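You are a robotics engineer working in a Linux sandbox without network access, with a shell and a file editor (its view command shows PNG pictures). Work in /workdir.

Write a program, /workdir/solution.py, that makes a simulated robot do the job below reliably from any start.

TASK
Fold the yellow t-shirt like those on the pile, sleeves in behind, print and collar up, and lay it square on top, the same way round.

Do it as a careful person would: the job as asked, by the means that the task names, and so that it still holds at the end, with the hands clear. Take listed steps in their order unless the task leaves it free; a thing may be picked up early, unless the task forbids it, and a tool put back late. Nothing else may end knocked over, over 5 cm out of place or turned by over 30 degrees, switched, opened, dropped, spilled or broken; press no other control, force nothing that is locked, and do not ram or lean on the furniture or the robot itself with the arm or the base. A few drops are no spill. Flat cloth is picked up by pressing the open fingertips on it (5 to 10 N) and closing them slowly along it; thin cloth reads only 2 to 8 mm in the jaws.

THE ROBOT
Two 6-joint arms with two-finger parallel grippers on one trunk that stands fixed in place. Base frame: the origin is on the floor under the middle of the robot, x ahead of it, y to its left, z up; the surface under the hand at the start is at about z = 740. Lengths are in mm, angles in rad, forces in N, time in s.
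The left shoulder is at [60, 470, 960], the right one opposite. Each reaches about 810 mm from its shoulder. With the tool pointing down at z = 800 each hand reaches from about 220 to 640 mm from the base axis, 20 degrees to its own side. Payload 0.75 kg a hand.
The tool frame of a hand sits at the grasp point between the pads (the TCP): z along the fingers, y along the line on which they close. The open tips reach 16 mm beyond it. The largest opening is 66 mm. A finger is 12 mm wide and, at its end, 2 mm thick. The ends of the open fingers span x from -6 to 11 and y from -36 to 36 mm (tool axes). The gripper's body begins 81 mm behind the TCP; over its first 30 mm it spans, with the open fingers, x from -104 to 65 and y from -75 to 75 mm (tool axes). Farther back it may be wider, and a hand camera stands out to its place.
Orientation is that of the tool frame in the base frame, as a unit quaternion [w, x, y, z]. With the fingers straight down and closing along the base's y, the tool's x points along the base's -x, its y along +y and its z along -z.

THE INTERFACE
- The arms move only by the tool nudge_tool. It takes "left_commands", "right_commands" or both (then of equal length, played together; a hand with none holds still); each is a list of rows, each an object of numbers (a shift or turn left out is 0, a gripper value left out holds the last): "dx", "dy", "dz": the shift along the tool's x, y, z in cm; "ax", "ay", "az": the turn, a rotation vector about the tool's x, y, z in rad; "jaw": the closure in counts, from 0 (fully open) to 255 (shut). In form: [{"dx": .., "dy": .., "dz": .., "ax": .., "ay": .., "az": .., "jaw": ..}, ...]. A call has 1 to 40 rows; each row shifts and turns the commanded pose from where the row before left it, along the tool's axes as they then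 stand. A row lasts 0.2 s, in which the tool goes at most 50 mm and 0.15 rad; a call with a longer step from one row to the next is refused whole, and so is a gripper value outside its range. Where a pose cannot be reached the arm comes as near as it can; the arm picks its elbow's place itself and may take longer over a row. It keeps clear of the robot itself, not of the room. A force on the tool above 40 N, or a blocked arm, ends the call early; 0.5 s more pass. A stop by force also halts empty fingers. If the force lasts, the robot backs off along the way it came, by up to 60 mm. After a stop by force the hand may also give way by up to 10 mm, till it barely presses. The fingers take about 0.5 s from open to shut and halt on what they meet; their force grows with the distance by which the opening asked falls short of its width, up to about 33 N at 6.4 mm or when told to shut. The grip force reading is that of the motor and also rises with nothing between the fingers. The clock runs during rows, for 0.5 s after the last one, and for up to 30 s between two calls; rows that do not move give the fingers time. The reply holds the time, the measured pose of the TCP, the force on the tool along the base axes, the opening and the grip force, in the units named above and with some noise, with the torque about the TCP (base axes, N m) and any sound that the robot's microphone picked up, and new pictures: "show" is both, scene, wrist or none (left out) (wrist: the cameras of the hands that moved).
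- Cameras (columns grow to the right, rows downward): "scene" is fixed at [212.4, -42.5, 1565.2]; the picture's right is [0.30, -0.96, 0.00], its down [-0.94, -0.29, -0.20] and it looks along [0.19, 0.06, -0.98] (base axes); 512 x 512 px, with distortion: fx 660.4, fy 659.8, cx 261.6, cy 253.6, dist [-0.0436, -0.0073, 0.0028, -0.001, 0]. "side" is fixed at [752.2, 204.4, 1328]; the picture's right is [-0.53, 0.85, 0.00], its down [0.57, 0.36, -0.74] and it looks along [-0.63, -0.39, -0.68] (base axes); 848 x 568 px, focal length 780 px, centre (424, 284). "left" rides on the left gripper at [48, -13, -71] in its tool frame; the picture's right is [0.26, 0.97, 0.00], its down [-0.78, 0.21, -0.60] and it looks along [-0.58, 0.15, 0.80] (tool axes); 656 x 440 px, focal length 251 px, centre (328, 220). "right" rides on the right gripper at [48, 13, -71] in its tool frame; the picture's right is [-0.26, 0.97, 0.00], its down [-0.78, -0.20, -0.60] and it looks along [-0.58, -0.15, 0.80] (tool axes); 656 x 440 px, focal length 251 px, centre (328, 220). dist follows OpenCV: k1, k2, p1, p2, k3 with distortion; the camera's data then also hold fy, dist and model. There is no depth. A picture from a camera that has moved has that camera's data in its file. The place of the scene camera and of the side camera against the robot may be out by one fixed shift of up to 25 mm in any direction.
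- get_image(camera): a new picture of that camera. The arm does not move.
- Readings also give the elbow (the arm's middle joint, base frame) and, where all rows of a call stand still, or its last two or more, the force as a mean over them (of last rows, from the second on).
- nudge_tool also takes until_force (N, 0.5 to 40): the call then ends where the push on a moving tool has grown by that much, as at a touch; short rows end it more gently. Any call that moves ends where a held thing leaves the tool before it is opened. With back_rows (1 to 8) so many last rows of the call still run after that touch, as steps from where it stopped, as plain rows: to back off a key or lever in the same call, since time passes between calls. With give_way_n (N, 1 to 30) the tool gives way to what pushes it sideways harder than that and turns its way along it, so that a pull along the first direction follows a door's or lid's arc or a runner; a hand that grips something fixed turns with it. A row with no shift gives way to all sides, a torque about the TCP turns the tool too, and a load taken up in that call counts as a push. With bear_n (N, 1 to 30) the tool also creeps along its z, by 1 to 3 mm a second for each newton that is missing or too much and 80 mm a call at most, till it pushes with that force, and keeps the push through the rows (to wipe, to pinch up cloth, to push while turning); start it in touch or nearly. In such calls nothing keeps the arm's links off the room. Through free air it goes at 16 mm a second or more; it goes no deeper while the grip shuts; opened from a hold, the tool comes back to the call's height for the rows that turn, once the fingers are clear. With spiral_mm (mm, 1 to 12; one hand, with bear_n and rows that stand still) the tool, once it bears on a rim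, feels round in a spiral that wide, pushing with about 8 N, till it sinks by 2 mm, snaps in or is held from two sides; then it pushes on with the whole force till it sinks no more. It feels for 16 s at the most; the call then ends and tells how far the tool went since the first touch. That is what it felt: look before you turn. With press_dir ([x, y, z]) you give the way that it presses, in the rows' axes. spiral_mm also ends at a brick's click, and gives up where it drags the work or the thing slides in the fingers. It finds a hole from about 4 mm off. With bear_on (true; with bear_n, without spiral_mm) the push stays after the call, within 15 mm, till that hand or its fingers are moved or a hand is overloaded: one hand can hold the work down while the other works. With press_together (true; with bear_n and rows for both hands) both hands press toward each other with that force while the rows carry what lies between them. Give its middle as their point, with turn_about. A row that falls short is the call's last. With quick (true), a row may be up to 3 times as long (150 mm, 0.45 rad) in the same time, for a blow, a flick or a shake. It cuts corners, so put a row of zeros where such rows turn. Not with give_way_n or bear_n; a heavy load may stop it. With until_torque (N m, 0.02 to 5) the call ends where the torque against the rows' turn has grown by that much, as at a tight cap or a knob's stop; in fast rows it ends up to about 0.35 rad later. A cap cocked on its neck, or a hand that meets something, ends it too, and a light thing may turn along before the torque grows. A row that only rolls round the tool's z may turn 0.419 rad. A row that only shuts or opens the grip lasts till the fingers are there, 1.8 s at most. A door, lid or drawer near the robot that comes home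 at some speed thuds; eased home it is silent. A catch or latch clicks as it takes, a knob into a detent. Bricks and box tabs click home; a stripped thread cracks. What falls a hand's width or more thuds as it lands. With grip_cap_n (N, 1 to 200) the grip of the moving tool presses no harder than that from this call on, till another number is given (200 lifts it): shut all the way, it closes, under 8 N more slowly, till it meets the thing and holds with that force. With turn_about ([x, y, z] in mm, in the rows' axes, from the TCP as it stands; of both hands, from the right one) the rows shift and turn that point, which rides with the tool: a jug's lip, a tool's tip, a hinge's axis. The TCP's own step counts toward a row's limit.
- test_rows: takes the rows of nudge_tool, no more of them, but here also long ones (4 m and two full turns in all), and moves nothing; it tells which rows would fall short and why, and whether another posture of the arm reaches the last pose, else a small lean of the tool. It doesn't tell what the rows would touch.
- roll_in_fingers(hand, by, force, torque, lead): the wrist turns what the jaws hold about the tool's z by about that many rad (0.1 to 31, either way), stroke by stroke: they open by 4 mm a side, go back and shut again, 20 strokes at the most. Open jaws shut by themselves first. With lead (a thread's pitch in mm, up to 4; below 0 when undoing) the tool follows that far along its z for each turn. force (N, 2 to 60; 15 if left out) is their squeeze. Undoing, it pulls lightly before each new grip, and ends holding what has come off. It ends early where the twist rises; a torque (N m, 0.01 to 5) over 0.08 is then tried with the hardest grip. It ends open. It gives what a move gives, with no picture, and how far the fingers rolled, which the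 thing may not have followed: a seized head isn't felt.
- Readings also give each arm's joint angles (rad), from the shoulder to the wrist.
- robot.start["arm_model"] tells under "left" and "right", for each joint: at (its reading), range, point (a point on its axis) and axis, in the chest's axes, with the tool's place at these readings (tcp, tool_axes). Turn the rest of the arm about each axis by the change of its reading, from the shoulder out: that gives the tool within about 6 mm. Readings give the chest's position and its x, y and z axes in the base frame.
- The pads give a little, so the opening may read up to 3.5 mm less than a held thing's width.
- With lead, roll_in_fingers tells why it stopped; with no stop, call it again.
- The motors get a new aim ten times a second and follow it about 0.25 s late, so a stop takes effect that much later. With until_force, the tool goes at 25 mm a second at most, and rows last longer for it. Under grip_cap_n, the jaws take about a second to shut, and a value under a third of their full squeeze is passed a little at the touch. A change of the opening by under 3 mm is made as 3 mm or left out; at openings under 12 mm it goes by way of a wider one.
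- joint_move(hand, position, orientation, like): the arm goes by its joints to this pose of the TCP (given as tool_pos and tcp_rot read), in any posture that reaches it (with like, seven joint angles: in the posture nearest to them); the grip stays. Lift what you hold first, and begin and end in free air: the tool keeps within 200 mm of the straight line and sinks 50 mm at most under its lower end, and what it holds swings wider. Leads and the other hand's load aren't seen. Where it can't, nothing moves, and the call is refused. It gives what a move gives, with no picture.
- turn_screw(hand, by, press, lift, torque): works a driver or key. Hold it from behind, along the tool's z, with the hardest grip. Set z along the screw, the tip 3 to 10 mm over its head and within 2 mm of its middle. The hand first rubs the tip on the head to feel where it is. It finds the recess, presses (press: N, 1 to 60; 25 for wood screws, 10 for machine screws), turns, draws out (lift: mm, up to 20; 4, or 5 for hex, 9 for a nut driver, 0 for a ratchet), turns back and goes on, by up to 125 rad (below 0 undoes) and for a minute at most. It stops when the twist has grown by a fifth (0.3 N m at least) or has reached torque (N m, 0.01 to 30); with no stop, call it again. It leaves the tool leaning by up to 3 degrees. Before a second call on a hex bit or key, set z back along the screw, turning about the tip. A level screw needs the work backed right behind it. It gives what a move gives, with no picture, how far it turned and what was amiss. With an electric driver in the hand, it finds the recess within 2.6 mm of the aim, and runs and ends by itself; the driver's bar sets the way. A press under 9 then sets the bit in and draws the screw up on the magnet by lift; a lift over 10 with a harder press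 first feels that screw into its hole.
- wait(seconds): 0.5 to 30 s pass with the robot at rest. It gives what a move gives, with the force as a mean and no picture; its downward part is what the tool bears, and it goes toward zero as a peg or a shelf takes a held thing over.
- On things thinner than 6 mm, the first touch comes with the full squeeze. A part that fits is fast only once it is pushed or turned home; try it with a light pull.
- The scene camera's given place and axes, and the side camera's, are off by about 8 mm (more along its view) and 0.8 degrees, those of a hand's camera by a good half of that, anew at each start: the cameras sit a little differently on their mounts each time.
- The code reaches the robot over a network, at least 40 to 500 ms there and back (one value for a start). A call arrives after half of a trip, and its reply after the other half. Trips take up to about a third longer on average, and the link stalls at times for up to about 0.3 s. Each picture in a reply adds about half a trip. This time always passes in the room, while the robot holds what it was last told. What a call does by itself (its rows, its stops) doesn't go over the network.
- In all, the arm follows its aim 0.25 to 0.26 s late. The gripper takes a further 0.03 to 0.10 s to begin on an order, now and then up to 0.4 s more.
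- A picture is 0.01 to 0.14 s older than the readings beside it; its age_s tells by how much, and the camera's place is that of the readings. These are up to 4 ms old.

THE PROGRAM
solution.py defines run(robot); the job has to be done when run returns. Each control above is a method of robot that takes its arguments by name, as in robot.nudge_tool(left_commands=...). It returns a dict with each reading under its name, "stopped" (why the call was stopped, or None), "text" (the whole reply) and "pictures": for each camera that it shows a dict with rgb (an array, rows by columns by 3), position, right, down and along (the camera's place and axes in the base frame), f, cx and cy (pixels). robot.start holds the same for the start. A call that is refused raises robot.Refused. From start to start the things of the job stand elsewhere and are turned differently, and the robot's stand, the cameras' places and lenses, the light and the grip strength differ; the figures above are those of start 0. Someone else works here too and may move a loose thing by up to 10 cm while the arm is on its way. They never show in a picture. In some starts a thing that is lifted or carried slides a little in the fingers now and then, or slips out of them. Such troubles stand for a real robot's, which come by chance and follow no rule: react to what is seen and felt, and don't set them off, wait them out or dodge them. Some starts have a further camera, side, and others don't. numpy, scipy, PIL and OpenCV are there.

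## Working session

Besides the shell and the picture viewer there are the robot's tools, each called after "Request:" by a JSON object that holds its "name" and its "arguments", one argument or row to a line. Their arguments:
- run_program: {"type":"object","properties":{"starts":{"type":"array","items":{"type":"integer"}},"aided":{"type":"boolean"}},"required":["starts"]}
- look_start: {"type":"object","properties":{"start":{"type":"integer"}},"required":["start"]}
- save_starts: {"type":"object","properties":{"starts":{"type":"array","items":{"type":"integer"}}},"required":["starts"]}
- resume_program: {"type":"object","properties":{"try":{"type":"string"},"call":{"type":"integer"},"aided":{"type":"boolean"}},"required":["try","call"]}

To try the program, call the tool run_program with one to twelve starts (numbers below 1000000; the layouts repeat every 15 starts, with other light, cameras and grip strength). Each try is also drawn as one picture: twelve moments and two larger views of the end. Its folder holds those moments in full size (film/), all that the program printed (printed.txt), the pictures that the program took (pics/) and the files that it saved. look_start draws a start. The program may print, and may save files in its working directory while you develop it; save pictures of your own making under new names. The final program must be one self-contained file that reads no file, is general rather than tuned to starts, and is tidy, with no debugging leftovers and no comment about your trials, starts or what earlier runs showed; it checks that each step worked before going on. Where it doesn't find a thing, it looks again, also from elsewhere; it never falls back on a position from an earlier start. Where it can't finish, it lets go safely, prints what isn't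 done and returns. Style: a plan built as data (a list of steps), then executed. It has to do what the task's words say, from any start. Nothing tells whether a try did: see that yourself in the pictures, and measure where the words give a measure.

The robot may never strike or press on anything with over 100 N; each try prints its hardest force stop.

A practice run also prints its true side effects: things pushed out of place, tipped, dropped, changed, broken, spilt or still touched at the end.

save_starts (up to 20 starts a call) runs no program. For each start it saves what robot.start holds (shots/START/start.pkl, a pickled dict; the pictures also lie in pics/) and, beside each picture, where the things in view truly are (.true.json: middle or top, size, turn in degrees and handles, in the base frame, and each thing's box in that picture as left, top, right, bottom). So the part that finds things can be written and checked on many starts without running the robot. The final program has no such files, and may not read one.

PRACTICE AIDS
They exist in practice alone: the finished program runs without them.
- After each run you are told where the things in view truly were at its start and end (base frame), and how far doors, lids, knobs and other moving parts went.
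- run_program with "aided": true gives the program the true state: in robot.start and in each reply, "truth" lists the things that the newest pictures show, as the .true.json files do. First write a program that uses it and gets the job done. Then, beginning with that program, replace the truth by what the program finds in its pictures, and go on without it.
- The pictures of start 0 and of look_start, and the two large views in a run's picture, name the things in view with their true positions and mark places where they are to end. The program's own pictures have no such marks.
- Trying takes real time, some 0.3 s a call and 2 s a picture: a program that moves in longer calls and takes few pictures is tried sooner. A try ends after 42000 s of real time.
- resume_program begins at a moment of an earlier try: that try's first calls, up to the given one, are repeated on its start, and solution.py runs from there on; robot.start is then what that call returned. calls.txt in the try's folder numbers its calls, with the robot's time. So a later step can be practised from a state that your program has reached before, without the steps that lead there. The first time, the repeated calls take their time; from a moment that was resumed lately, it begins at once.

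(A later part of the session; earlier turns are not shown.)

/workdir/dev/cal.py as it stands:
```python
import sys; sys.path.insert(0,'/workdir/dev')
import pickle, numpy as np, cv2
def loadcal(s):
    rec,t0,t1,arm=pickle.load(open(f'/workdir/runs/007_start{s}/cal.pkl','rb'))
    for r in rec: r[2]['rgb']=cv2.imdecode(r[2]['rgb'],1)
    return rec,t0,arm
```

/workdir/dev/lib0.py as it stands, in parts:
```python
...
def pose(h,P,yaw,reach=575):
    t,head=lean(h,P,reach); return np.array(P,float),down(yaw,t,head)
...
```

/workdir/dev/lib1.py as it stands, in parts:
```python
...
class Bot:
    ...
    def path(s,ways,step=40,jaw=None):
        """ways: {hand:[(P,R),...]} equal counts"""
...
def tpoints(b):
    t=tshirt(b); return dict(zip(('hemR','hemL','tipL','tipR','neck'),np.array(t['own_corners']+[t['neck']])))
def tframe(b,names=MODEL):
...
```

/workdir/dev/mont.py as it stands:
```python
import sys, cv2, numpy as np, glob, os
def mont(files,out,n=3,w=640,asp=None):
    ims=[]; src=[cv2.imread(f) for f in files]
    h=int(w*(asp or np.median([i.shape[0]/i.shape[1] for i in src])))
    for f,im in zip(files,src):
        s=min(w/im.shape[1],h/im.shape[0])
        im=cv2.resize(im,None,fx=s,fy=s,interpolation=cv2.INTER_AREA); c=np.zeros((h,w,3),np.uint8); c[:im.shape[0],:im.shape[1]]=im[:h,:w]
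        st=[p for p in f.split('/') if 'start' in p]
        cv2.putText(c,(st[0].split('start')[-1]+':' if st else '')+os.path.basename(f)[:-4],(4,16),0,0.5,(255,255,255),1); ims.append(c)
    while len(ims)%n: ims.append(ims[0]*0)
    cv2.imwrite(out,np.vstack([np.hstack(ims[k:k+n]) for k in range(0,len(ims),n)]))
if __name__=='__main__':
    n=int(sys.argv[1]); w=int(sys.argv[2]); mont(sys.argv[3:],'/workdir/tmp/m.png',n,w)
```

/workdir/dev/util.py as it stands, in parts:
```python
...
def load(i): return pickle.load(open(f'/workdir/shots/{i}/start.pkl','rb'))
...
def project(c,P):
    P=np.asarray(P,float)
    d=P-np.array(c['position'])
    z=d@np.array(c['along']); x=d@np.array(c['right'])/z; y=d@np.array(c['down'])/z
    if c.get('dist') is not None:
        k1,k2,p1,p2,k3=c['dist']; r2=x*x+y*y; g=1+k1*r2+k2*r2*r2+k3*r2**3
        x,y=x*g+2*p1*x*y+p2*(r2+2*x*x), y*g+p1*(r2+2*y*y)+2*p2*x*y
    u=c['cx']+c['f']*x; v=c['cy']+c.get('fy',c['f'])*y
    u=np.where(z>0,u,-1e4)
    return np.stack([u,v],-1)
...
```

View /workdir/tmp/m.png

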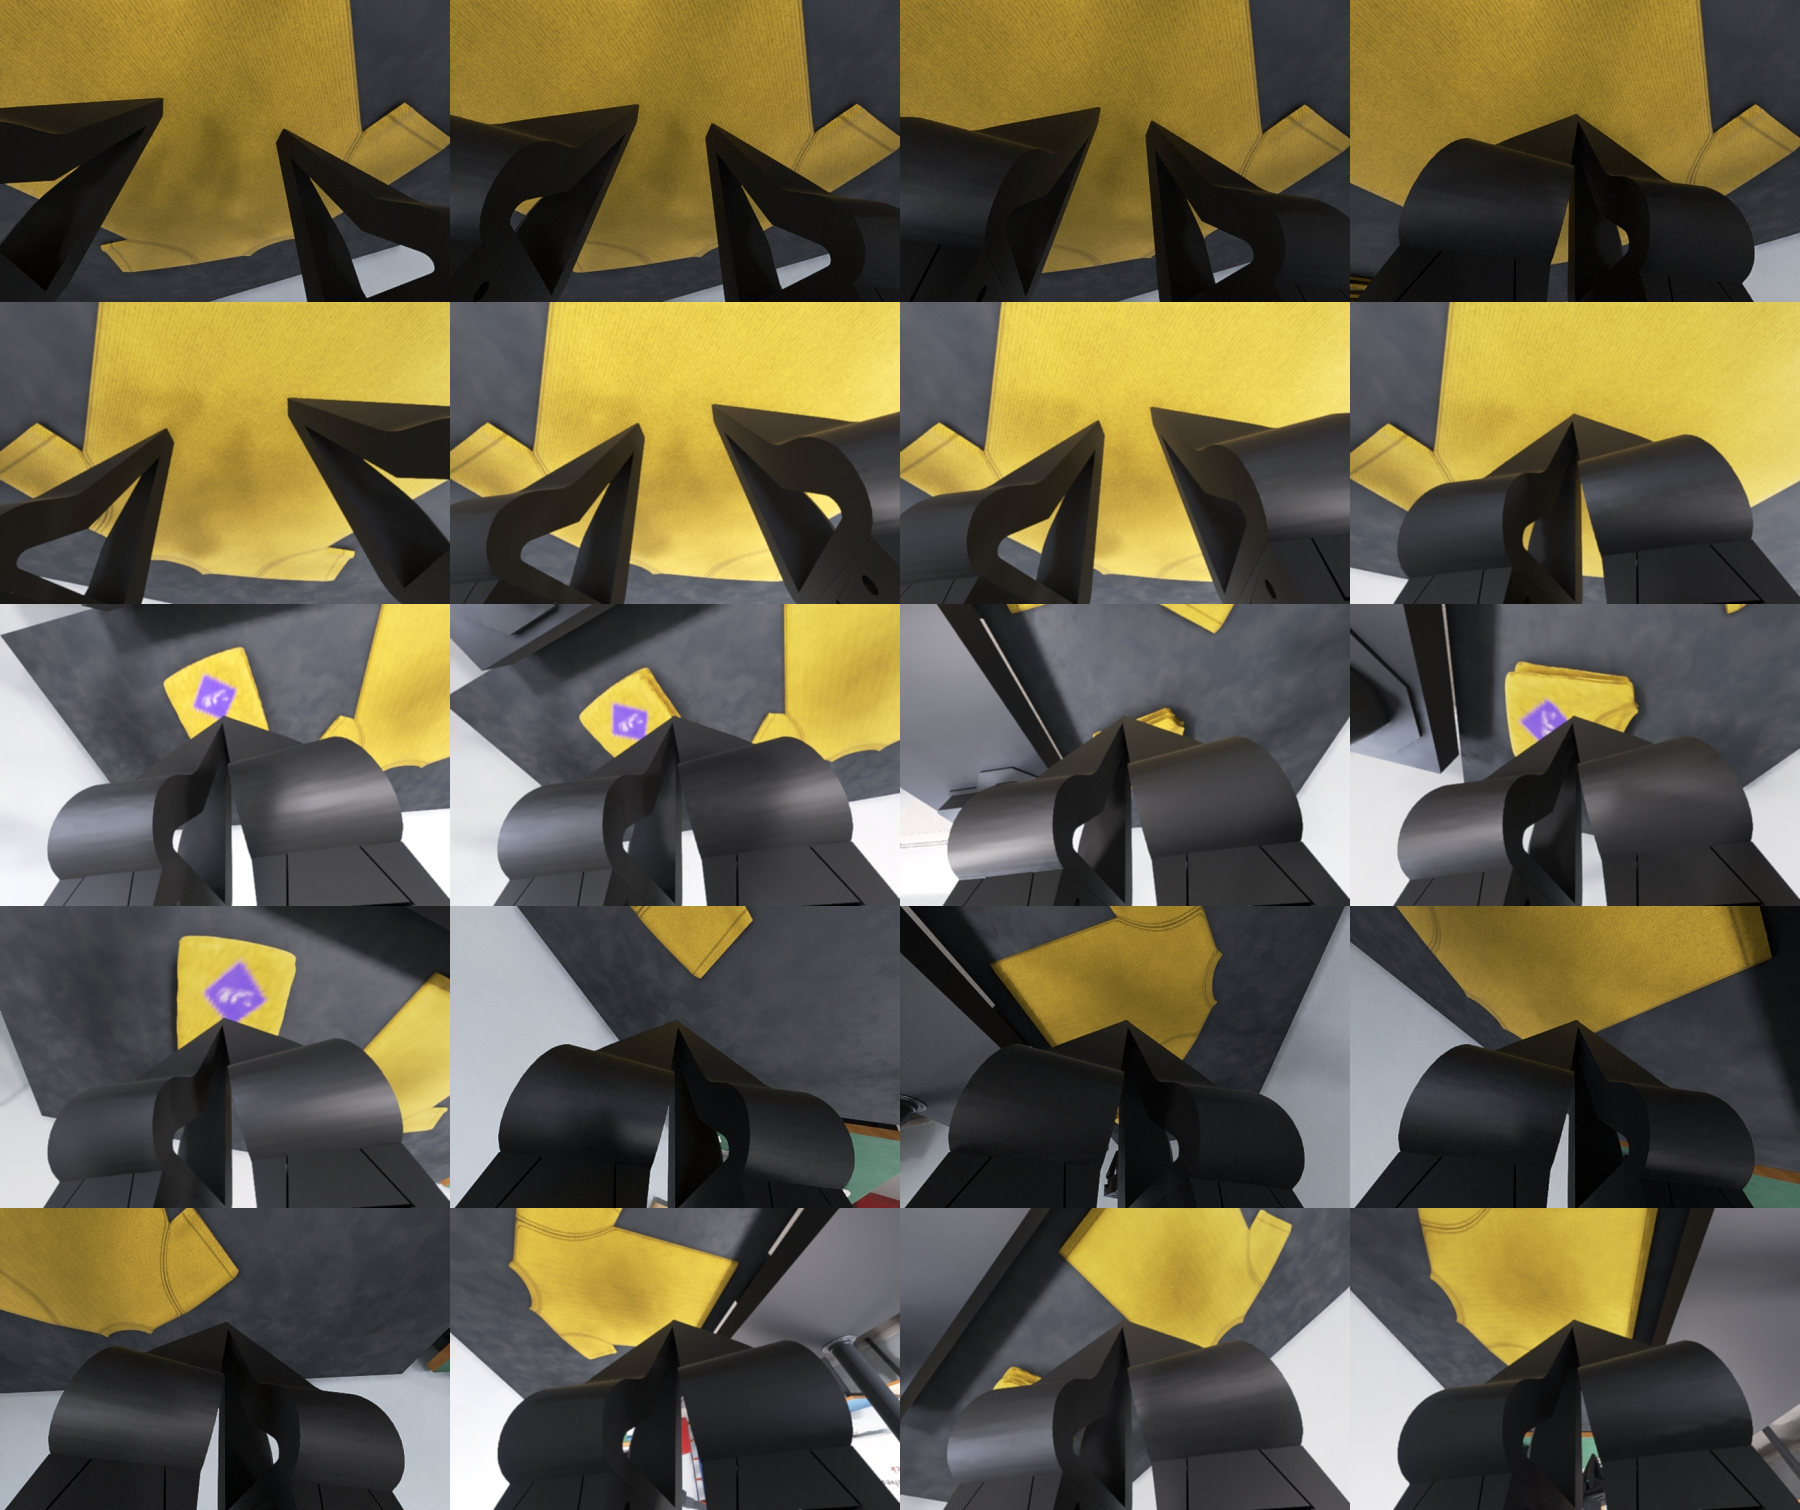

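```bash
cd /workdir; cat > dev/fit1.py <<'E'
from cal import *
from scipy.optimize import least_squares
from scipy.spatial.transform import Rotation as Rot
np.set_printoptions(precision=1,suppress=True,linewidth=200)
HALF=[(0,169),(272,169),(257,210),(350,256),(422,140),(463,55),(448,0)]
def outline(H): return np.array(list(H)+[(u,-v) for u,v in H[-2::-1]],float)
def yellow(rgb):
    a=cv2.GaussianBlur(rgb.astype(np.float32),(0,0),0.8); r,g,b=a[...,0],a[...,1],a[...,2]
    y=np.minimum(r,1.25*g)-b; hue=(y>0.45*r)&(y>14)&(g>0.55*r)&(g<1.2*r)
    top=cv2.dilate(y,np.ones((7,7),np.uint8))
    m=(hue&(y>0.5*top)).astype(np.uint8)
    core=cv2.erode(hue.astype(np.uint8),np.ones((7,7),np.uint8))
    return cv2.morphologyEx(m|core,cv2.MORPH_OPEN,np.ones((3,3),np.uint8))
def edgepts(m,block=None):
    cs,_=cv2.findContours(m,cv2.RETR_EXTERNAL,cv2.CHAIN_APPROX_NONE); out=[]
    for c in cs:
        if len(c)<80: continue
        c=c[:,0].astype(float); s=sum(np.roll(c,k,0) for k in range(-2,3))/5; t=np.roll(c,-3,0)-np.roll(c,3,0); t/=np.linalg.norm(t,axis=1)[:,None]+1e-9
        s=s+0.5*np.c_[-t[:,1],t[:,0]]
        ok=(c>2).all(1)&(c<np.array(m.shape[::-1])-3).all(1)
        if block is not None: ok&=block[c[:,1].astype(int),c[:,0].astype(int)]==0
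        out.append(s[ok])
    return np.vstack(out) if out else np.zeros((0,2))
def rays(c,px):
    K=np.array([[c['f'],0,c['cx']],[0,c.get('fy',c['f']),c['cy']],[0,0,1.]])
    n=cv2.undistortPoints(px.reshape(-1,1,2).astype(float),K,np.array(c.get('dist') or [0]*5,float))[:,0]
    return np.c_[n,np.ones(len(n))]@np.array([c['right'],c['down'],c['along']])
def sdist(P,poly):
    a=poly; b=np.roll(poly,-1,0); e=b-a; d=P[:,None]-a; t=np.clip((d*e).sum(-1)/(e*e).sum(-1),0,1)
    r=d-t[...,None]*e; n=np.linalg.norm(r,axis=-1); k=n.argmin(1); i=np.arange(len(P))
    return n[i,k]*np.sign(e[k,0]*d[i,k,1]-e[k,1]*d[i,k,0]+1e-12)
MODEL=np.array([(3,-166.5),(3,166.5),(349.5,252.5),(349.5,-252.5),(437.5,0)])
def tpose(t):
    B=np.array(t['own_corners']+[t['neck']])[:,:2]; a=(MODEL-MODEL.mean(0))@[1,1j]; c=(B-B.mean(0))@[1,1j]
    r=(c*a.conj()).sum(); r/=abs(r); return B.mean(0)@[1,1j]-r*(MODEL.mean(0)@[1,1j]),r
def toshirt(pos,D,pose,z=742):
    s=(z-pos[2])/np.minimum(D[:,2],-1e-3); P=pos+D*s[:,None]; q=(P[:,0]+1j*P[:,1]-pose[0])/pose[1]; return np.c_[q.real,q.imag],s
def fitcam(c,px,pose,poly,sp=30,sr=6):
    D=rays(c,px); p0=np.array(c['position']); x=np.zeros(6)
    def res(x,keep=slice(None),prior=True):
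        uv,s=toshirt(p0+x[:3],D[keep]@Rot.from_rotvec(np.radians(x[3:])).as_matrix().T,pose)
        return sdist(uv,poly)/(s/c['f'])
    for sc in (20,8,3,1.5):
        f=lambda x:np.r_[(lambda r:np.sign(r)*np.sqrt(r*r/(1+(r/sc)**2)))(res(x))/sc*0.5,x[:3]/sp,x[3:]/sr]
        o=least_squares(f,x); x=o.x
    r=res(x); cov=np.linalg.inv(o.jac.T@o.jac)
    uv,_=toshirt(p0+x[:3],D@Rot.from_rotvec(np.radians(x[3:])).as_matrix().T,pose)
    return x,r,uv,np.sqrt(np.diag(cov))
E
python3 - <<'E'
import sys; sys.path.insert(0,'dev')
from fit1 import *
poly=outline(HALF); U=[]
for s in (0,5,10,6,4,9):
    rec,t,arm=loadcal(s); pose=tpose(t[0])
    for r in rec[:2]:
        px=edgepts(yellow(r[2]['rgb']))[::3]
        x,res,uv,sd=fitcam(r[2],px,pose,poly,15,1); print(s,r[1],x,np.median(abs(res)).round(2),(abs(res)<3).mean().round(2))
        U.append(uv[abs(sdist(uv,poly))<14])
U=np.vstack(U); im=np.full((900,1500,3),255,np.uint8)
for u,v in U: cv2.circle(im,(int(u*3+50),int(abs(v)*3+50)),1,(255,0,0) if v>0 else (0,150,0),-1)
cv2.polylines(im,[(np.array(HALF)*3+50).astype(np.int32)],False,(0,0,255),1); cv2.imwrite('tmp/m.png',im); np.save('tmp/U.npy',U)
E
```

```text
Traceback (most recent call last):
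  File "<stdin>", line 8, in <module>
  File "/workdir/dev/fit1.py", line 39, in fitcam
    D=rays(c,px); p0=np.array(c['position']); x=np.zeros(6)
  File "/workdir/dev/fit1.py", line 26, in rays
    n=cv2.undistortPoints(px.reshape(-1,1,2).astype(float),K,np.array(c.get('dist') or [0]*5,float))[:,0]
                                                                      ^^^^^^^^^^^^^^^^^^^^^^
ValueError: The truth value of an array with more than one element is ambiguous. Use a.any() or a.all()
```

View /workdir/tmp/m.png

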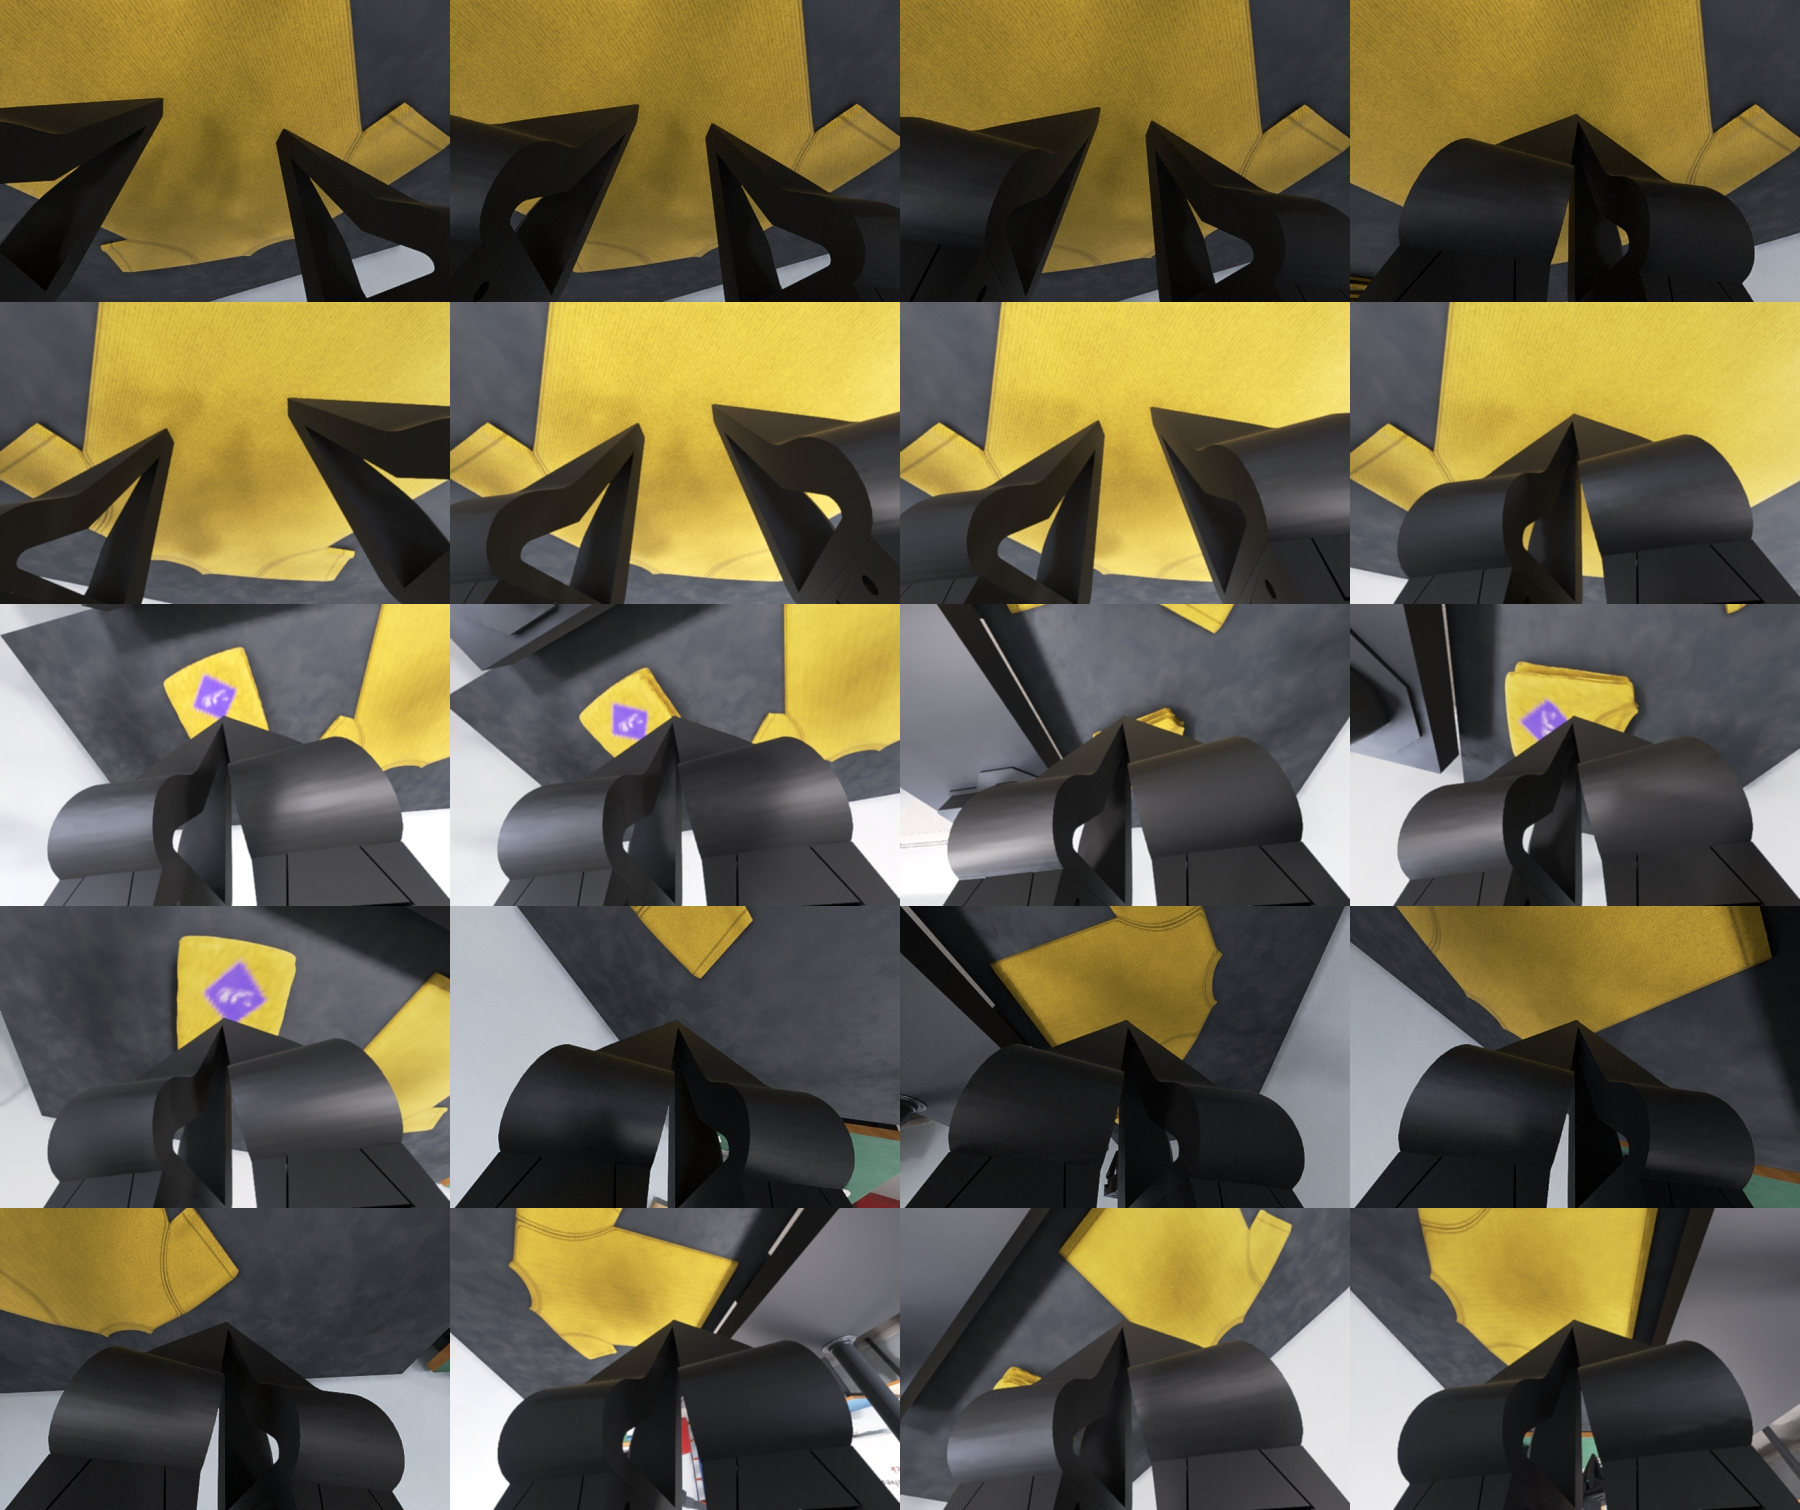

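```bash
cd /workdir; sed -i "s/np.array(c.get('dist') or \[0\]\*5,float)/np.array(c.get('dist',[0]*5),float)/" dev/fit1.py
python3 - <<'E'
import sys; sys.path.insert(0,'dev')
from fit1 import *
poly=outline(HALF); U=[]
for s in (0,5,10,6,4,9):
    rec,t,arm=loadcal(s); pose=tpose(t[0])
    for r in rec[:2]:
        px=edgepts(yellow(r[2]['rgb']))[::3]
        x,res,uv,sd=fitcam(r[2],px,pose,poly,15,1); print(s,r[1],x,np.median(abs(res)).round(2),(abs(res)<3).mean().round(2),r[2].get('model'))
        U.append(uv[abs(sdist(uv,poly))<14])
U=np.vstack(U); im=np.full((600,1000,3),255,np.uint8)
for u,v in U: cv2.circle(im,(int(u*2+30),int(abs(v)*2+30)),0,(255,0,0) if v>0 else (0,150,0),-1)
cv2.polylines(im,[(np.array(HALF)*2+30).astype(np.int32)],False,(0,0,255),1); cv2.imwrite('tmp/m.png',im); np.save('tmp/U.npy',U)
H=np.array([(0,169),(272,169),(257,210),(350,256),(422,140),(440,95),(452,62),(463,55),(452,35),(448,0)],float)
V=np.c_[U[:,0],abs(U[:,1])]
o=least_squares(lambda h:np.r_[sdist(V,outline(h.reshape(-1,2))),0.3*(h-H.ravel()),100*h[-1]],H.ravel(),loss='cauchy'); print(o.x.reshape(-1,2).round(1).tolist())
E
```

```text
0 scene [-6.9 -2.8 -6.2 -0.   0.7  0.4] 0.2 0.71 radial
0 side [-4.6  2.2 -3.5 -0.1 -0.5 -0. ] 2.36 0.5 None
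5 scene [-20.6   8.9  -7.1  -0.2  -0.4   1. ] 0.61 0.8 radial
5 side [15.9  2.7 -9.1  0.4  0.4 -0.6] 6.41 0.44 None
10 scene [-21.1   7.1 -19.3  -0.   -0.9  -0.2] 0.65 0.87 radial
10 side [-15.1  -0.3  -4.9   0.4  -0.4  -0.2] 21.7 0.38 None
6 scene [-18.6  11.4  -7.3  -1.2  -0.3  -0.2] 0.74 0.77 radial
6 side [11.6  4.7 -4.6  0.7  0.  -0.5] 6.15 0.47 None
4 scene [-7.9 -1.2 -1.7  0.3  0.9  0.3] 0.27 0.6 radial
4 side [ 16.8   2.8 -13.   -0.4   0.5  -0.2] 4.19 0.48 None
9 scene [-8.7 -3.9 -8.   0.8  0.6 -0.9] 0.38 0.68 radial
9 side [  2.6   4.4 -14.6   0.    0.3  -0. ] 4.05 0.44 None
[[0.1, 168.8], [269.4, 169.3], [252.9, 208.6], [349.6, 269.6], [411.3, 167.2], [451.9, 69.5], [469.7, 48.9], [462.1, 54.8], [451.8, 30.9], [447.9, 0.0]]
```

View /workdir/tmp/m.png

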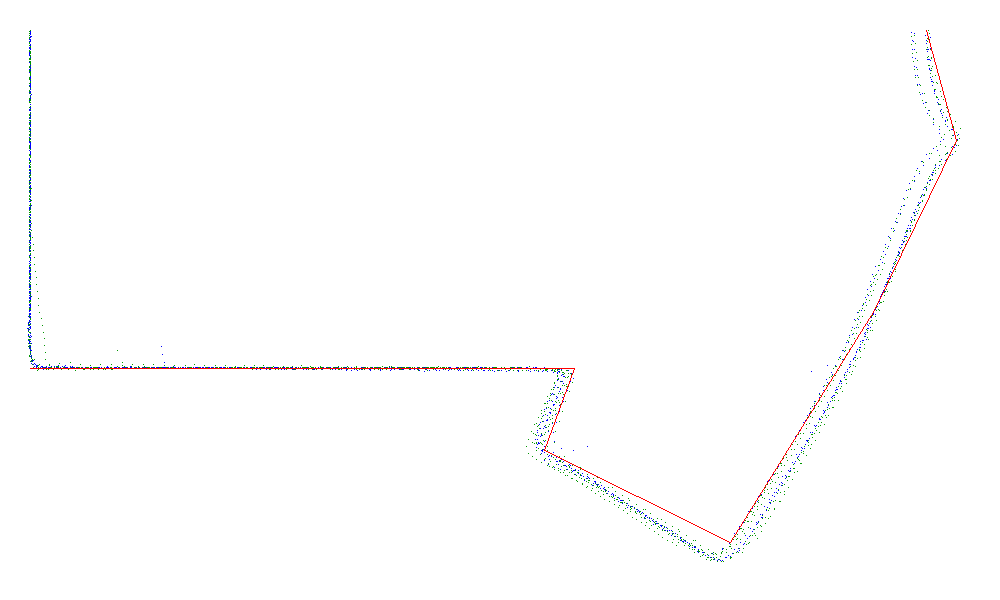

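```bash
cd /workdir; cat > dev/fit2.py <<'E'
from fit1 import *
def block(h,shape=(440,656)):
    m=np.zeros(shape,np.uint8); P=np.array([(328,150),(215,185),(170,190),(110,225),(70,300),(0,420),(0,440),(656,440),(600,330),(560,250),(480,215),(430,205)])
    if h=='right': P=np.c_[656-P[:,0],P[:,1]]
    cv2.fillPoly(m,[P.astype(np.int32)],1); return cv2.dilate(m,np.ones((15,15),np.uint8))
H=np.array([(0,169),(268,169),(252,208),(346,265),(385,210),(422,140),(452,66),(460,55),(451,32),(447,0)],float)
views=[]
for s in (0,5,10,6,4,9):
    rec,t,arm=loadcal(s); pose=tpose(t[0])
    for k,r in enumerate(rec):
        if r[0] in('cal','again') or r[1]=='scene':
            px=edgepts(yellow(r[2]['rgb']),block(r[1]) if r[1]!='scene' else None)[::5]; c={a:b for a,b in r[2].items() if a!='rgb'}
            uv,_=toshirt(np.array(c['position']),rays(c,px),pose); px=px[abs(sdist(uv,outline(H)))<60]
            if len(px)>30: views.append(dict(s=s,k=k,h=r[1],c=c,px=px,pose=pose,l=r[3],arm=arm,cmd=r[4]))
for it in range(2):
    U=[]
    for v in views:
        v['x'],res,uv,v['sd']=fitcam(v['c'],v['px'],v['pose'],outline(H),*((15,1) if v['h']=='scene' else (8,4)))
        v['in']=(abs(res)<2).mean(); v['res']=res
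        if v['in']>0.6 and v['sd'][3:].max()<0.8: U.append(uv[abs(res)<8])
    print(len(U),len(views),'dz wrist',np.mean([v['x'][2] for v in views if v['h']!='scene' and v['in']>.6]),'scene',np.mean([v['x'][2] for v in views if v['h']=='scene']))
    U=np.vstack(U); V=np.c_[U[:,0],abs(U[:,1])][::2]
    o=least_squares(lambda h:np.r_[sdist(V,outline(h.reshape(-1,2))),1*(h-H.ravel()),100*h[-1]],H.ravel(),loss='soft_l1'); H=o.x.reshape(-1,2); print(H.round(1).tolist())
pickle.dump((views,H),open('/workdir/tmp/views.pkl','wb'))
for v in views:
    if v['s'] in(0,5) and v['in']>.6 and v['sd'][3:].max()<0.8 and v['h']!='scene': print(v['s'],v['k'],v['h'][0],v['x'],v['in'].round(2),np.array(v['l'][v['h']+'_joint angles']))
E
cd dev; time python3 fit2.py
```

```text
126 282 dz wrist 3.9800069512814535 scene -9.261334152913202
[[0.1, 168.8], [268.3, 169.2], [252.8, 207.0], [347.3, 267.0], [384.2, 210.1], [412.8, 158.9], [450.5, 68.1], [462.4, 54.8], [450.1, 28.8], [446.7, 0.0]]
141 282 dz wrist 4.032225001598468 scene -9.623983515363337
[[0.3, 168.6], [268.5, 169.3], [253.0, 207.0], [347.7, 267.4], [384.0, 210.6], [412.2, 159.9], [450.0, 68.4], [462.4, 54.4], [449.6, 28.3], [446.6, 0.0]]
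0 6 l [ 0.7 -9.   3.4  4.3 -5.3 -3.4] 1.0 [ 0.9 -0.2  0.   2.  -0.3  1.2 -1.4]
0 14 l [-4.  -5.4 -0.2  3.3 -4.8 -5. ] 1.0 [ 1.1  0.1  0.   2.  -0.5  0.8  2.1]
0 22 l [ 1.1  0.7 -3.2  2.9 -4.6 -1.8] 1.0 [1.  0.4 0.  1.1 0.  1.5 1.2]
0 31 r [ 4.3  0.8  8.4 -1.5  0.   3. ] 1.0 [ 0.5  0.3  0.   1.1  0.4  1.7 -1.5]
0 33 r [ 5.9 -3.   6.3 -0.9  0.1  2.9] 1.0 [ 0.5  0.6  0.   0.8  0.4  1.8 -1.3]
0 34 r [ 0.2 -3.5 -0.9 -3.6 -1.2  1.5] 1.0 [ 0.9  0.1  0.   1.5 -0.3  1.2  1. ]
0 35 r [-1.   1.4 -0.7 -3.1 -0.8  1.8] 1.0 [ 1.2  0.4  0.   1.2 -0.4  1.5 -1.3]
0 37 r [-2.3 -2.4  3.1 -2.8 -1.1  2.8] 1.0 [0.8 0.  0.  1.6 0.2 1.3 1.4]
0 38 r [ 1.5 -3.   5.6 -0.9 -0.4  3.1] 1.0 [ 0.5 -0.   0.   1.7  0.4  1.5 -1.2]
0 39 r [ 2.8 -6.6  3.3 -2.6 -1.   2.8] 0.95 [0.9 0.  0.  1.8 0.  0.9 0.6]
0 41 r [-0.6 -6.5 -0.8 -3.3 -0.9  2.2] 1.0 [ 0.9 -0.2  0.   2.1 -0.1  0.8  1.6]
0 42 r [ 3.2  0.2  3.3 -2.1 -0.   2.8] 1.0 [ 0.9  0.2  0.   1.7  0.   1.3 -1.1]
0 46 r [ 5.6 -4.4  2.  -1.7 -0.3  2.8] 0.99 [ 1.   0.5  0.   1.4 -0.1  1.2 -0.4]
5 4 l [-3.   2.2 -5.7  3.4 -4.2 -2.4] 0.94 [ 0.9  0.3  0.   1.5 -0.2  1.   0.8]
5 6 l [ 1.   2.4  0.7  3.4 -2.8 -1.4] 1.0 [ 0.9  0.4  0.   1.   0.3  1.7 -0.1]
5 8 l [-0.   2.3 -1.4  3.2 -3.4 -2.8] 1.0 [ 0.9  0.3  0.   1.7 -0.4  1.   1.1]
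5 9 l [ 2.9  1.   5.2  4.3 -2.8 -1.9] 1.0 [ 0.7  0.1  0.   1.5  0.3  1.3 -1.3]
5 13 l [-3.4  2.2 -0.2  3.3 -3.4 -1.5] 1.0 [ 0.9  0.4  0.   1.2 -0.   1.7  0.9]
5 16 l [ 0.3 -4.   7.5  2.9 -4.5 -2. ] 1.0 [ 1.2  0.2  0.   1.5 -0.3  1.2 -1. ]
5 17 l [ 1.3  2.5 -0.8  3.6 -2.4 -3. ] 0.97 [0.9 0.3 0.  1.6 0.1 1.  0.5]
5 32 r [-2.4 -0.5  0.7 -0.9 -2.1 -0.8] 1.0 [ 1.1  0.4  0.   1.1 -0.2  1.4  1.4]
5 34 r [ 0.7 -4.3  0.3 -1.  -1.4  0.4] 0.8 [ 0.9  0.7  0.   1.2 -0.1  1.1  0.7]
5 37 r [ 3.6 -5.1  6.8 -1.8 -0.8 -0.5] 0.99 [ 0.6  0.4  0.   1.4  0.   1.4 -0.9]
5 39 r [ 7.1 -1.6  4.9 -2.2  0.8 -0.8] 0.91 [ 0.2  0.6  0.   1.   0.3  1.4 -0.3]
5 41 r [ 3.6 -2.3  4.5 -2.7  0.3 -0. ] 1.0 [ 0.4  0.2  0.   1.8  0.4  1.3 -1.9]
5 42 r [-0.  -6.   3.8 -1.7 -0.8 -0.3] 1.0 [ 0.7  0.1  0.   1.6  0.2  1.3 -0.4]
5 47 r [-0.6 -2.9  3.1 -1.9 -1.5 -0.5] 1.0 [0.6 0.7 0.  0.9 0.1 1.6 0.4]
5 48 r [-0.8 -3.2  5.8 -1.5 -1.7 -0.9] 1.0 [ 1.   0.3  0.   1.2  0.   1.7 -0.1]
real	0m32.176s
user	0m33.443s
sys	0m0.305s
```

```bash
cd /workdir; cat > dev/fit3.py <<'E'
from fit1 import *
views,H=pickle.load(open('/workdir/tmp/views.pkl','rb')); poly=outline(H)
def qmat(q): return Rot.from_quat([q[1],q[2],q[3],q[0]]).as_matrix()
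def joints(arm,q):
    R=np.eye(3); t=np.zeros(3); P=[];A=[]
    for i in range(7):
        p=R@np.array(arm['point'][i])+t; a=R@np.array(arm['axis'][i]); P.append(p+[0,0,960]); A.append(a)
        Q=Rot.from_rotvec(a*(q[i]-arm['at'][i])).as_matrix(); R=Q@R; t=Q@(t-p)+p
    k=[0,1,3,4,5,6]
    return np.array(P)[k],np.array(A)[k],R@np.array(arm['tcp'])+t+[0,0,960]
def design(v):
    h=v['h']; l=v['l']; P,A,tcp=joints(v['arm'][h],l[h+'_joint angles']); c=np.array(v['c']['position']); R=qmat(l[h+'_tcp_rot'])
    J=np.vstack([np.cross(A,c-P).T*np.pi/180,A.T])
    M=np.zeros((6,6)); M[:3,:3]=R; M[3:,3:]=R
    # gravity torques with guessed masses
    T=np.array(l[h+'_tool_pos']); pts=[(P[2],1.0,2),((P[2]+P[4])/2,.7,3),(P[4],.4,4),(T-100*R[:,2],.9,6)]
    tau=np.array([sum(m*np.cross(p-P[j],[0,0,-9.81e-3])@A[j] for p,m,n in pts if j<n) for j in range(6)])
    return J,M,tau,tcp-T
if __name__=='__main__':
  for s in (0,5,10,6,4,9):
    for h in('left','right'):
        V=[v for v in views if v['s']==s and v['h']==h and v['in']>.7]
        D=[design(v) for v in V]
        for v in V:
            v['D']=rays(v['c'],v['px'][abs(v['res'])<2.5][::2])
        def pred(p,d): return d[0]@(p[:6]+(p[12:15][[0,0,1,2,2,2]]*d[2] if len(p)>12 else 0))+d[1]@p[6:12]
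        def res(p):
            out=[]
            for v,d in zip(V,D):
                x=pred(p,d); uv,sc=toshirt(np.array(v['c']['position'])+x[:3],v['D']@Rot.from_rotvec(np.radians(x[3:])).as_matrix().T,v['pose']); out.append(sdist(uv,poly))
            return np.concatenate(out)
        pr=np.r_[[3]*6,[4]*3,[.5]*3,[1]*3]
        for n in (12,15):
            o=least_squares(lambda p:np.r_[res(p)*.2,p/pr[:n]],np.zeros(n),loss='soft_l1'); r=res(o.x)
            print(s,h,len(V),'q',o.x[:6],'mount',o.x[6:12],o.x[12:].round(2).tolist(),'rms %.2f'%np.sqrt((r**2).mean()))
        print('     fk err',np.mean([d[3] for d in D],0),np.std([d[3] for d in D],0))
E
cd dev; time python3 fit3.py
```

```text
0 left 23 q [ 1.3  0.3 -0.7 -5.5  0.3 -0.9] mount [-3.1  0.1 -0.2 -0.1  0.1  0. ] [] rms 1.52
0 left 23 q [ 1.4  1.6 -0.1 -5.7  0.7 -0.8] mount [-1.8  1.1 -2.4  0.1 -0.1 -0. ] [-0.06, -0.28, -0.33] rms 1.29
     fk err [-0.1  0.  -0. ] [0.2 0.3 0.5]
0 right 23 q [-0.6  0.2 -0.7 -0.7  2.  -2.8] mount [-5.  -1.1 -1.2 -0.1  0.1 -0. ] [] rms 1.72
0 right 23 q [-0.6  1.7 -1.5 -0.8  2.3 -2.9] mount [-2.3 -1.7 -3.5 -0.2 -0.3 -0. ] [-0.08, 0.03, -0.32] rms 1.48
     fk err [-0.1  0.1  0. ] [0.3 0.3 0.4]
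5 left 23 q [ 0.8  0.6 -1.2 -4.3  1.3 -0.6] mount [ 1.9  2.5  0.4  0.2  0.  -0. ] [] rms 1.37
5 left 23 q [ 0.8  1.4 -1.3 -4.3  1.3 -0.6] mount [ 2.6  2.5 -2.1  0.2 -0.1 -0. ] [-0.04, -0.02, -0.39] rms 1.31
     fk err [ 0.1  0.1 -0. ] [0.2 0.2 0.4]
5 right 23 q [ 0.   0.2 -0.5 -2.2  0.7  1.2] mount [ 2.6 -2.4 -1.7 -0.4 -0.3  0.1] [] rms 1.80
5 right 23 q [ 0.   1.1 -0.2 -2.2  0.7  1.2] mount [ 2.9 -2.2 -5.4 -0.4 -0.3  0.1] [-0.03, -0.15, -0.51] rms 1.70
     fk err [ 0.  -0.1 -0. ] [0.3 0.2 0.3]
10 left 23 q [-0.4 -0.9  0.6 -0.2 -0.7 -1. ] mount [-1.  -6.7 -1.7 -0.6  0.4  0. ] [] rms 1.75
10 left 23 q [-0.5  0.6  0.2 -0.2 -0.5 -1. ] mount [ 0.  -6.6 -5.4 -0.6  0.3  0. ] [-0.06, -0.06, -0.48] rms 1.48
     fk err [0.  0.1 0. ] [0.2 0.3 0.3]
10 right 23 q [-1.7 -0.1  0.1  2.4  1.5  0.8] mount [  4.8   0.2 -10.8   0.5  -0.2   0. ] [] rms 2.02
10 right 23 q [-1.7  0.2  0.7  2.4  1.4  0.8] mount [  5.    0.1 -12.6   0.4  -0.2   0.1] [-0.01, -0.14, -0.25] rms 1.96
     fk err [-0.  0.  0.] [0.2 0.2 0.3]
6 left 22 q [-1.  -0.9  0.8  2.  -0.2 -2.1] mount [ 6.2  3.  -1.7 -0.1 -0.2  0. ] [] rms 1.59
6 left 22 q [-1.  -1.4  1.9  2.   0.  -2. ] mount [ 5.4  2.9  0.3 -0.1 -0.   0. ] [0.03, -0.26, 0.52] rms 1.50
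     fk err [ 0.1 -0.  -0. ] [0.3 0.2 0.4]
6 right 23 q [-0.2 -0.6  0.3 -0.3  0.6 -0.3] mount [ 1.3  0.7 -4.1 -0.3 -0.4 -0. ] [] rms 1.35
6 right 23 q [-0.2 -0.1  0.9 -0.3  0.6 -0.3] mount [ 1.5  1.1 -5.5 -0.3 -0.4 -0. ] [-0.02, -0.18, -0.1] rms 1.32
     fk err [-0.1  0.1 -0. ] [0.3 0.3 0.3]
4 left 23 q [-1.1 -0.2 -0.2  1.6  0.9 -1.1] mount [  8.1   0.  -10.1  -0.    0.6   0. ] [] rms 1.53
4 left 23 q [-1.   0.5  1.   1.6  0.9 -1. ] mount [  8.5  -0.2 -12.8  -0.    0.6   0. ] [-0.03, -0.31, -0.17] rms 1.41
     fk err [-0.  0.  0.] [0.2 0.3 0.3]
4 right 23 q [-0.5 -0.9  1.2  0.6 -1.6 -1.3] mount [ 1.3  1.5 -6.3  0.4 -0.4 -0. ] [] rms 1.73
4 right 23 q [-0.5 -2.2  3.   0.7 -1.7 -1.2] mount [-0.4  0.8 -3.4  0.3 -0.1 -0. ] [0.07, -0.28, 0.53] rms 1.55
     fk err [0.1 0.1 0.1] [0.3 0.2 0.3]
9 left 23 q [-0.5 -0.1 -0.5 -0.3  1.7 -2.6] mount [-7.9  0.3  2.4 -0.1  0.3  0. ] [] rms 1.51
9 left 23 q [-0.5  0.8 -1.3 -0.3  1.7 -2.6] mount [-6.7  0.7  0.4 -0.1  0.1  0. ] [-0.04, 0.1, -0.5] rms 1.39
     fk err [-0.1 -0.1  0. ] [0.2 0.3 0.3]
9 right 23 q [ 1.  -1.1  1.1 -2.5 -2.2 -1.8] mount [ 4.5  4.5 -2.7 -0.2  0.1 -0. ] [] rms 2.83
9 right 23 q [ 0.9 -1.7  4.5 -2.4 -1.5 -1.8] mount [ 4.5  5.5  1.3  0.   0.1 -0. ] [0.04, -0.83, 1.48] rms 2.58
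     fk err [ 0.1 -0.1 -0.2] [0.3 0.3 0.4]
real	0m9.331s
user	0m18.173s
sys	0m0.077s
```

```bash
cd /workdir; python3 dev/mont.py 6 300 runs/005_start7/s*_A{0,1,end}_left.png runs/005_start11/s*_B{0,1,end}_left.png runs/005_start11/s*_A{0,1,end}_left.png runs/005_start0/s*_A{0,1,end}_left.png runs/005_start0/s*_B{0,1,end}_left.png runs/005_start9/s*_B{0,1,end}_left.png runs/006_start3/s*_S{0,1,end}_left.png runs/006_start14/s*_S{0,1,end}_left.png; for s in 7 11 0 9; do echo $s; grep -A2 '^\[close' runs/005_start$s/log.txt | grep left | cut -c1-150; done;  for s in 3 14 12; do echo $s; grep -A1 '^\[close' runs/006_start$s/log.txt | grep left | cut -c1-150; done
```

```text
7
    left [305.  194.  758.7] err [ 3.5 -0.6  6.7] rot [ 0.1  0.1 -0.1] F [-0.7, 1.0, 9.2] open 4.8 6.5 r366
    left [558.6 192.7 885.2] err [-249.8  129.   133.2] rot [-5.8  9.4 -3.9] F [11.9, -5.5, -0.6] open 0.0 15.9 r852
11
    left [308.  205.7 758.3] err [-0.3  3.   6.3] rot [0.2 0.1 0. ] F [-1.2, 1.8, 8.2] open 3.4 6.3 r365
    left [542.7 170.4 758.4] err [-3.  -1.   6.4] rot [0.  0.2 0.1] F [-0.6, 0.1, 9.4] open 3.4 5.7 r570
0
    left [308.7 205.9 759. ] err [5.  1.9 7. ] rot [-0.1 -0.2  0.2] F [1.9, 1.0, 10.0] open 3.1 33.2 r361
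    left [544.2 177.3 759.5] err [2.3 1.4 7.5] rot [0.1 0.1 0.3] F [-5.5, 3.9, 8.8] open 2.3 4.5 r565
9
    left [303.2 198.9 758.5] err [-2.3  2.4  6.5] rot [ 0.2  0.3 -0.1] F [-0.8, 2.6, 9.7] open 5.4 2.3 r368
    left [536.2 173.9 758. ] err [2.  1.2 6. ] rot [-0.1  0.1 -0.1] F [0.3, 0.4, 8.2] open 3.8 20.1 r560
3
    left [216.9 243.3 755.2] err [0.3 0.6 1.3] rot [-0.   0.2  0.4] F [1.4, -0.3, 3.4] open 0.0 25.9 r316
    left [483.7 382.  757.4] err [-1.5  3.1  5.4] rot [0.1 0.1 0.2] F [-3.0, 1.4, 10.1] open 3.0 33.2 r435
14
    left [218.9 245.6 754.3] err [ 1.  -0.6  0.4] rot [-0.4  0.1  0.2] F [3.2, 0.6, 10.2] open 0.0 26.0 r316
    left [484.9 380.7 757.6] err [-2.2  1.5  5.6] rot [-0.   0.4 -0.3] F [-1.8, 2.3, 9.7] open 4.6 7.4 r437
12
    left [235.7 259.4 756.9] err [-0.9  3.2  3. ] rot [0.2 0.2 0.2] F [2.5, -0.5, 15.1] open 0.0 23.0 r343
    left [536.1 296.8 758.8] err [-2.9  0.7  6.8] rot [-0.2 -0.2 -0.2] F [2.1, -0.2, 9.3] open 5.1 5.5 r510
```

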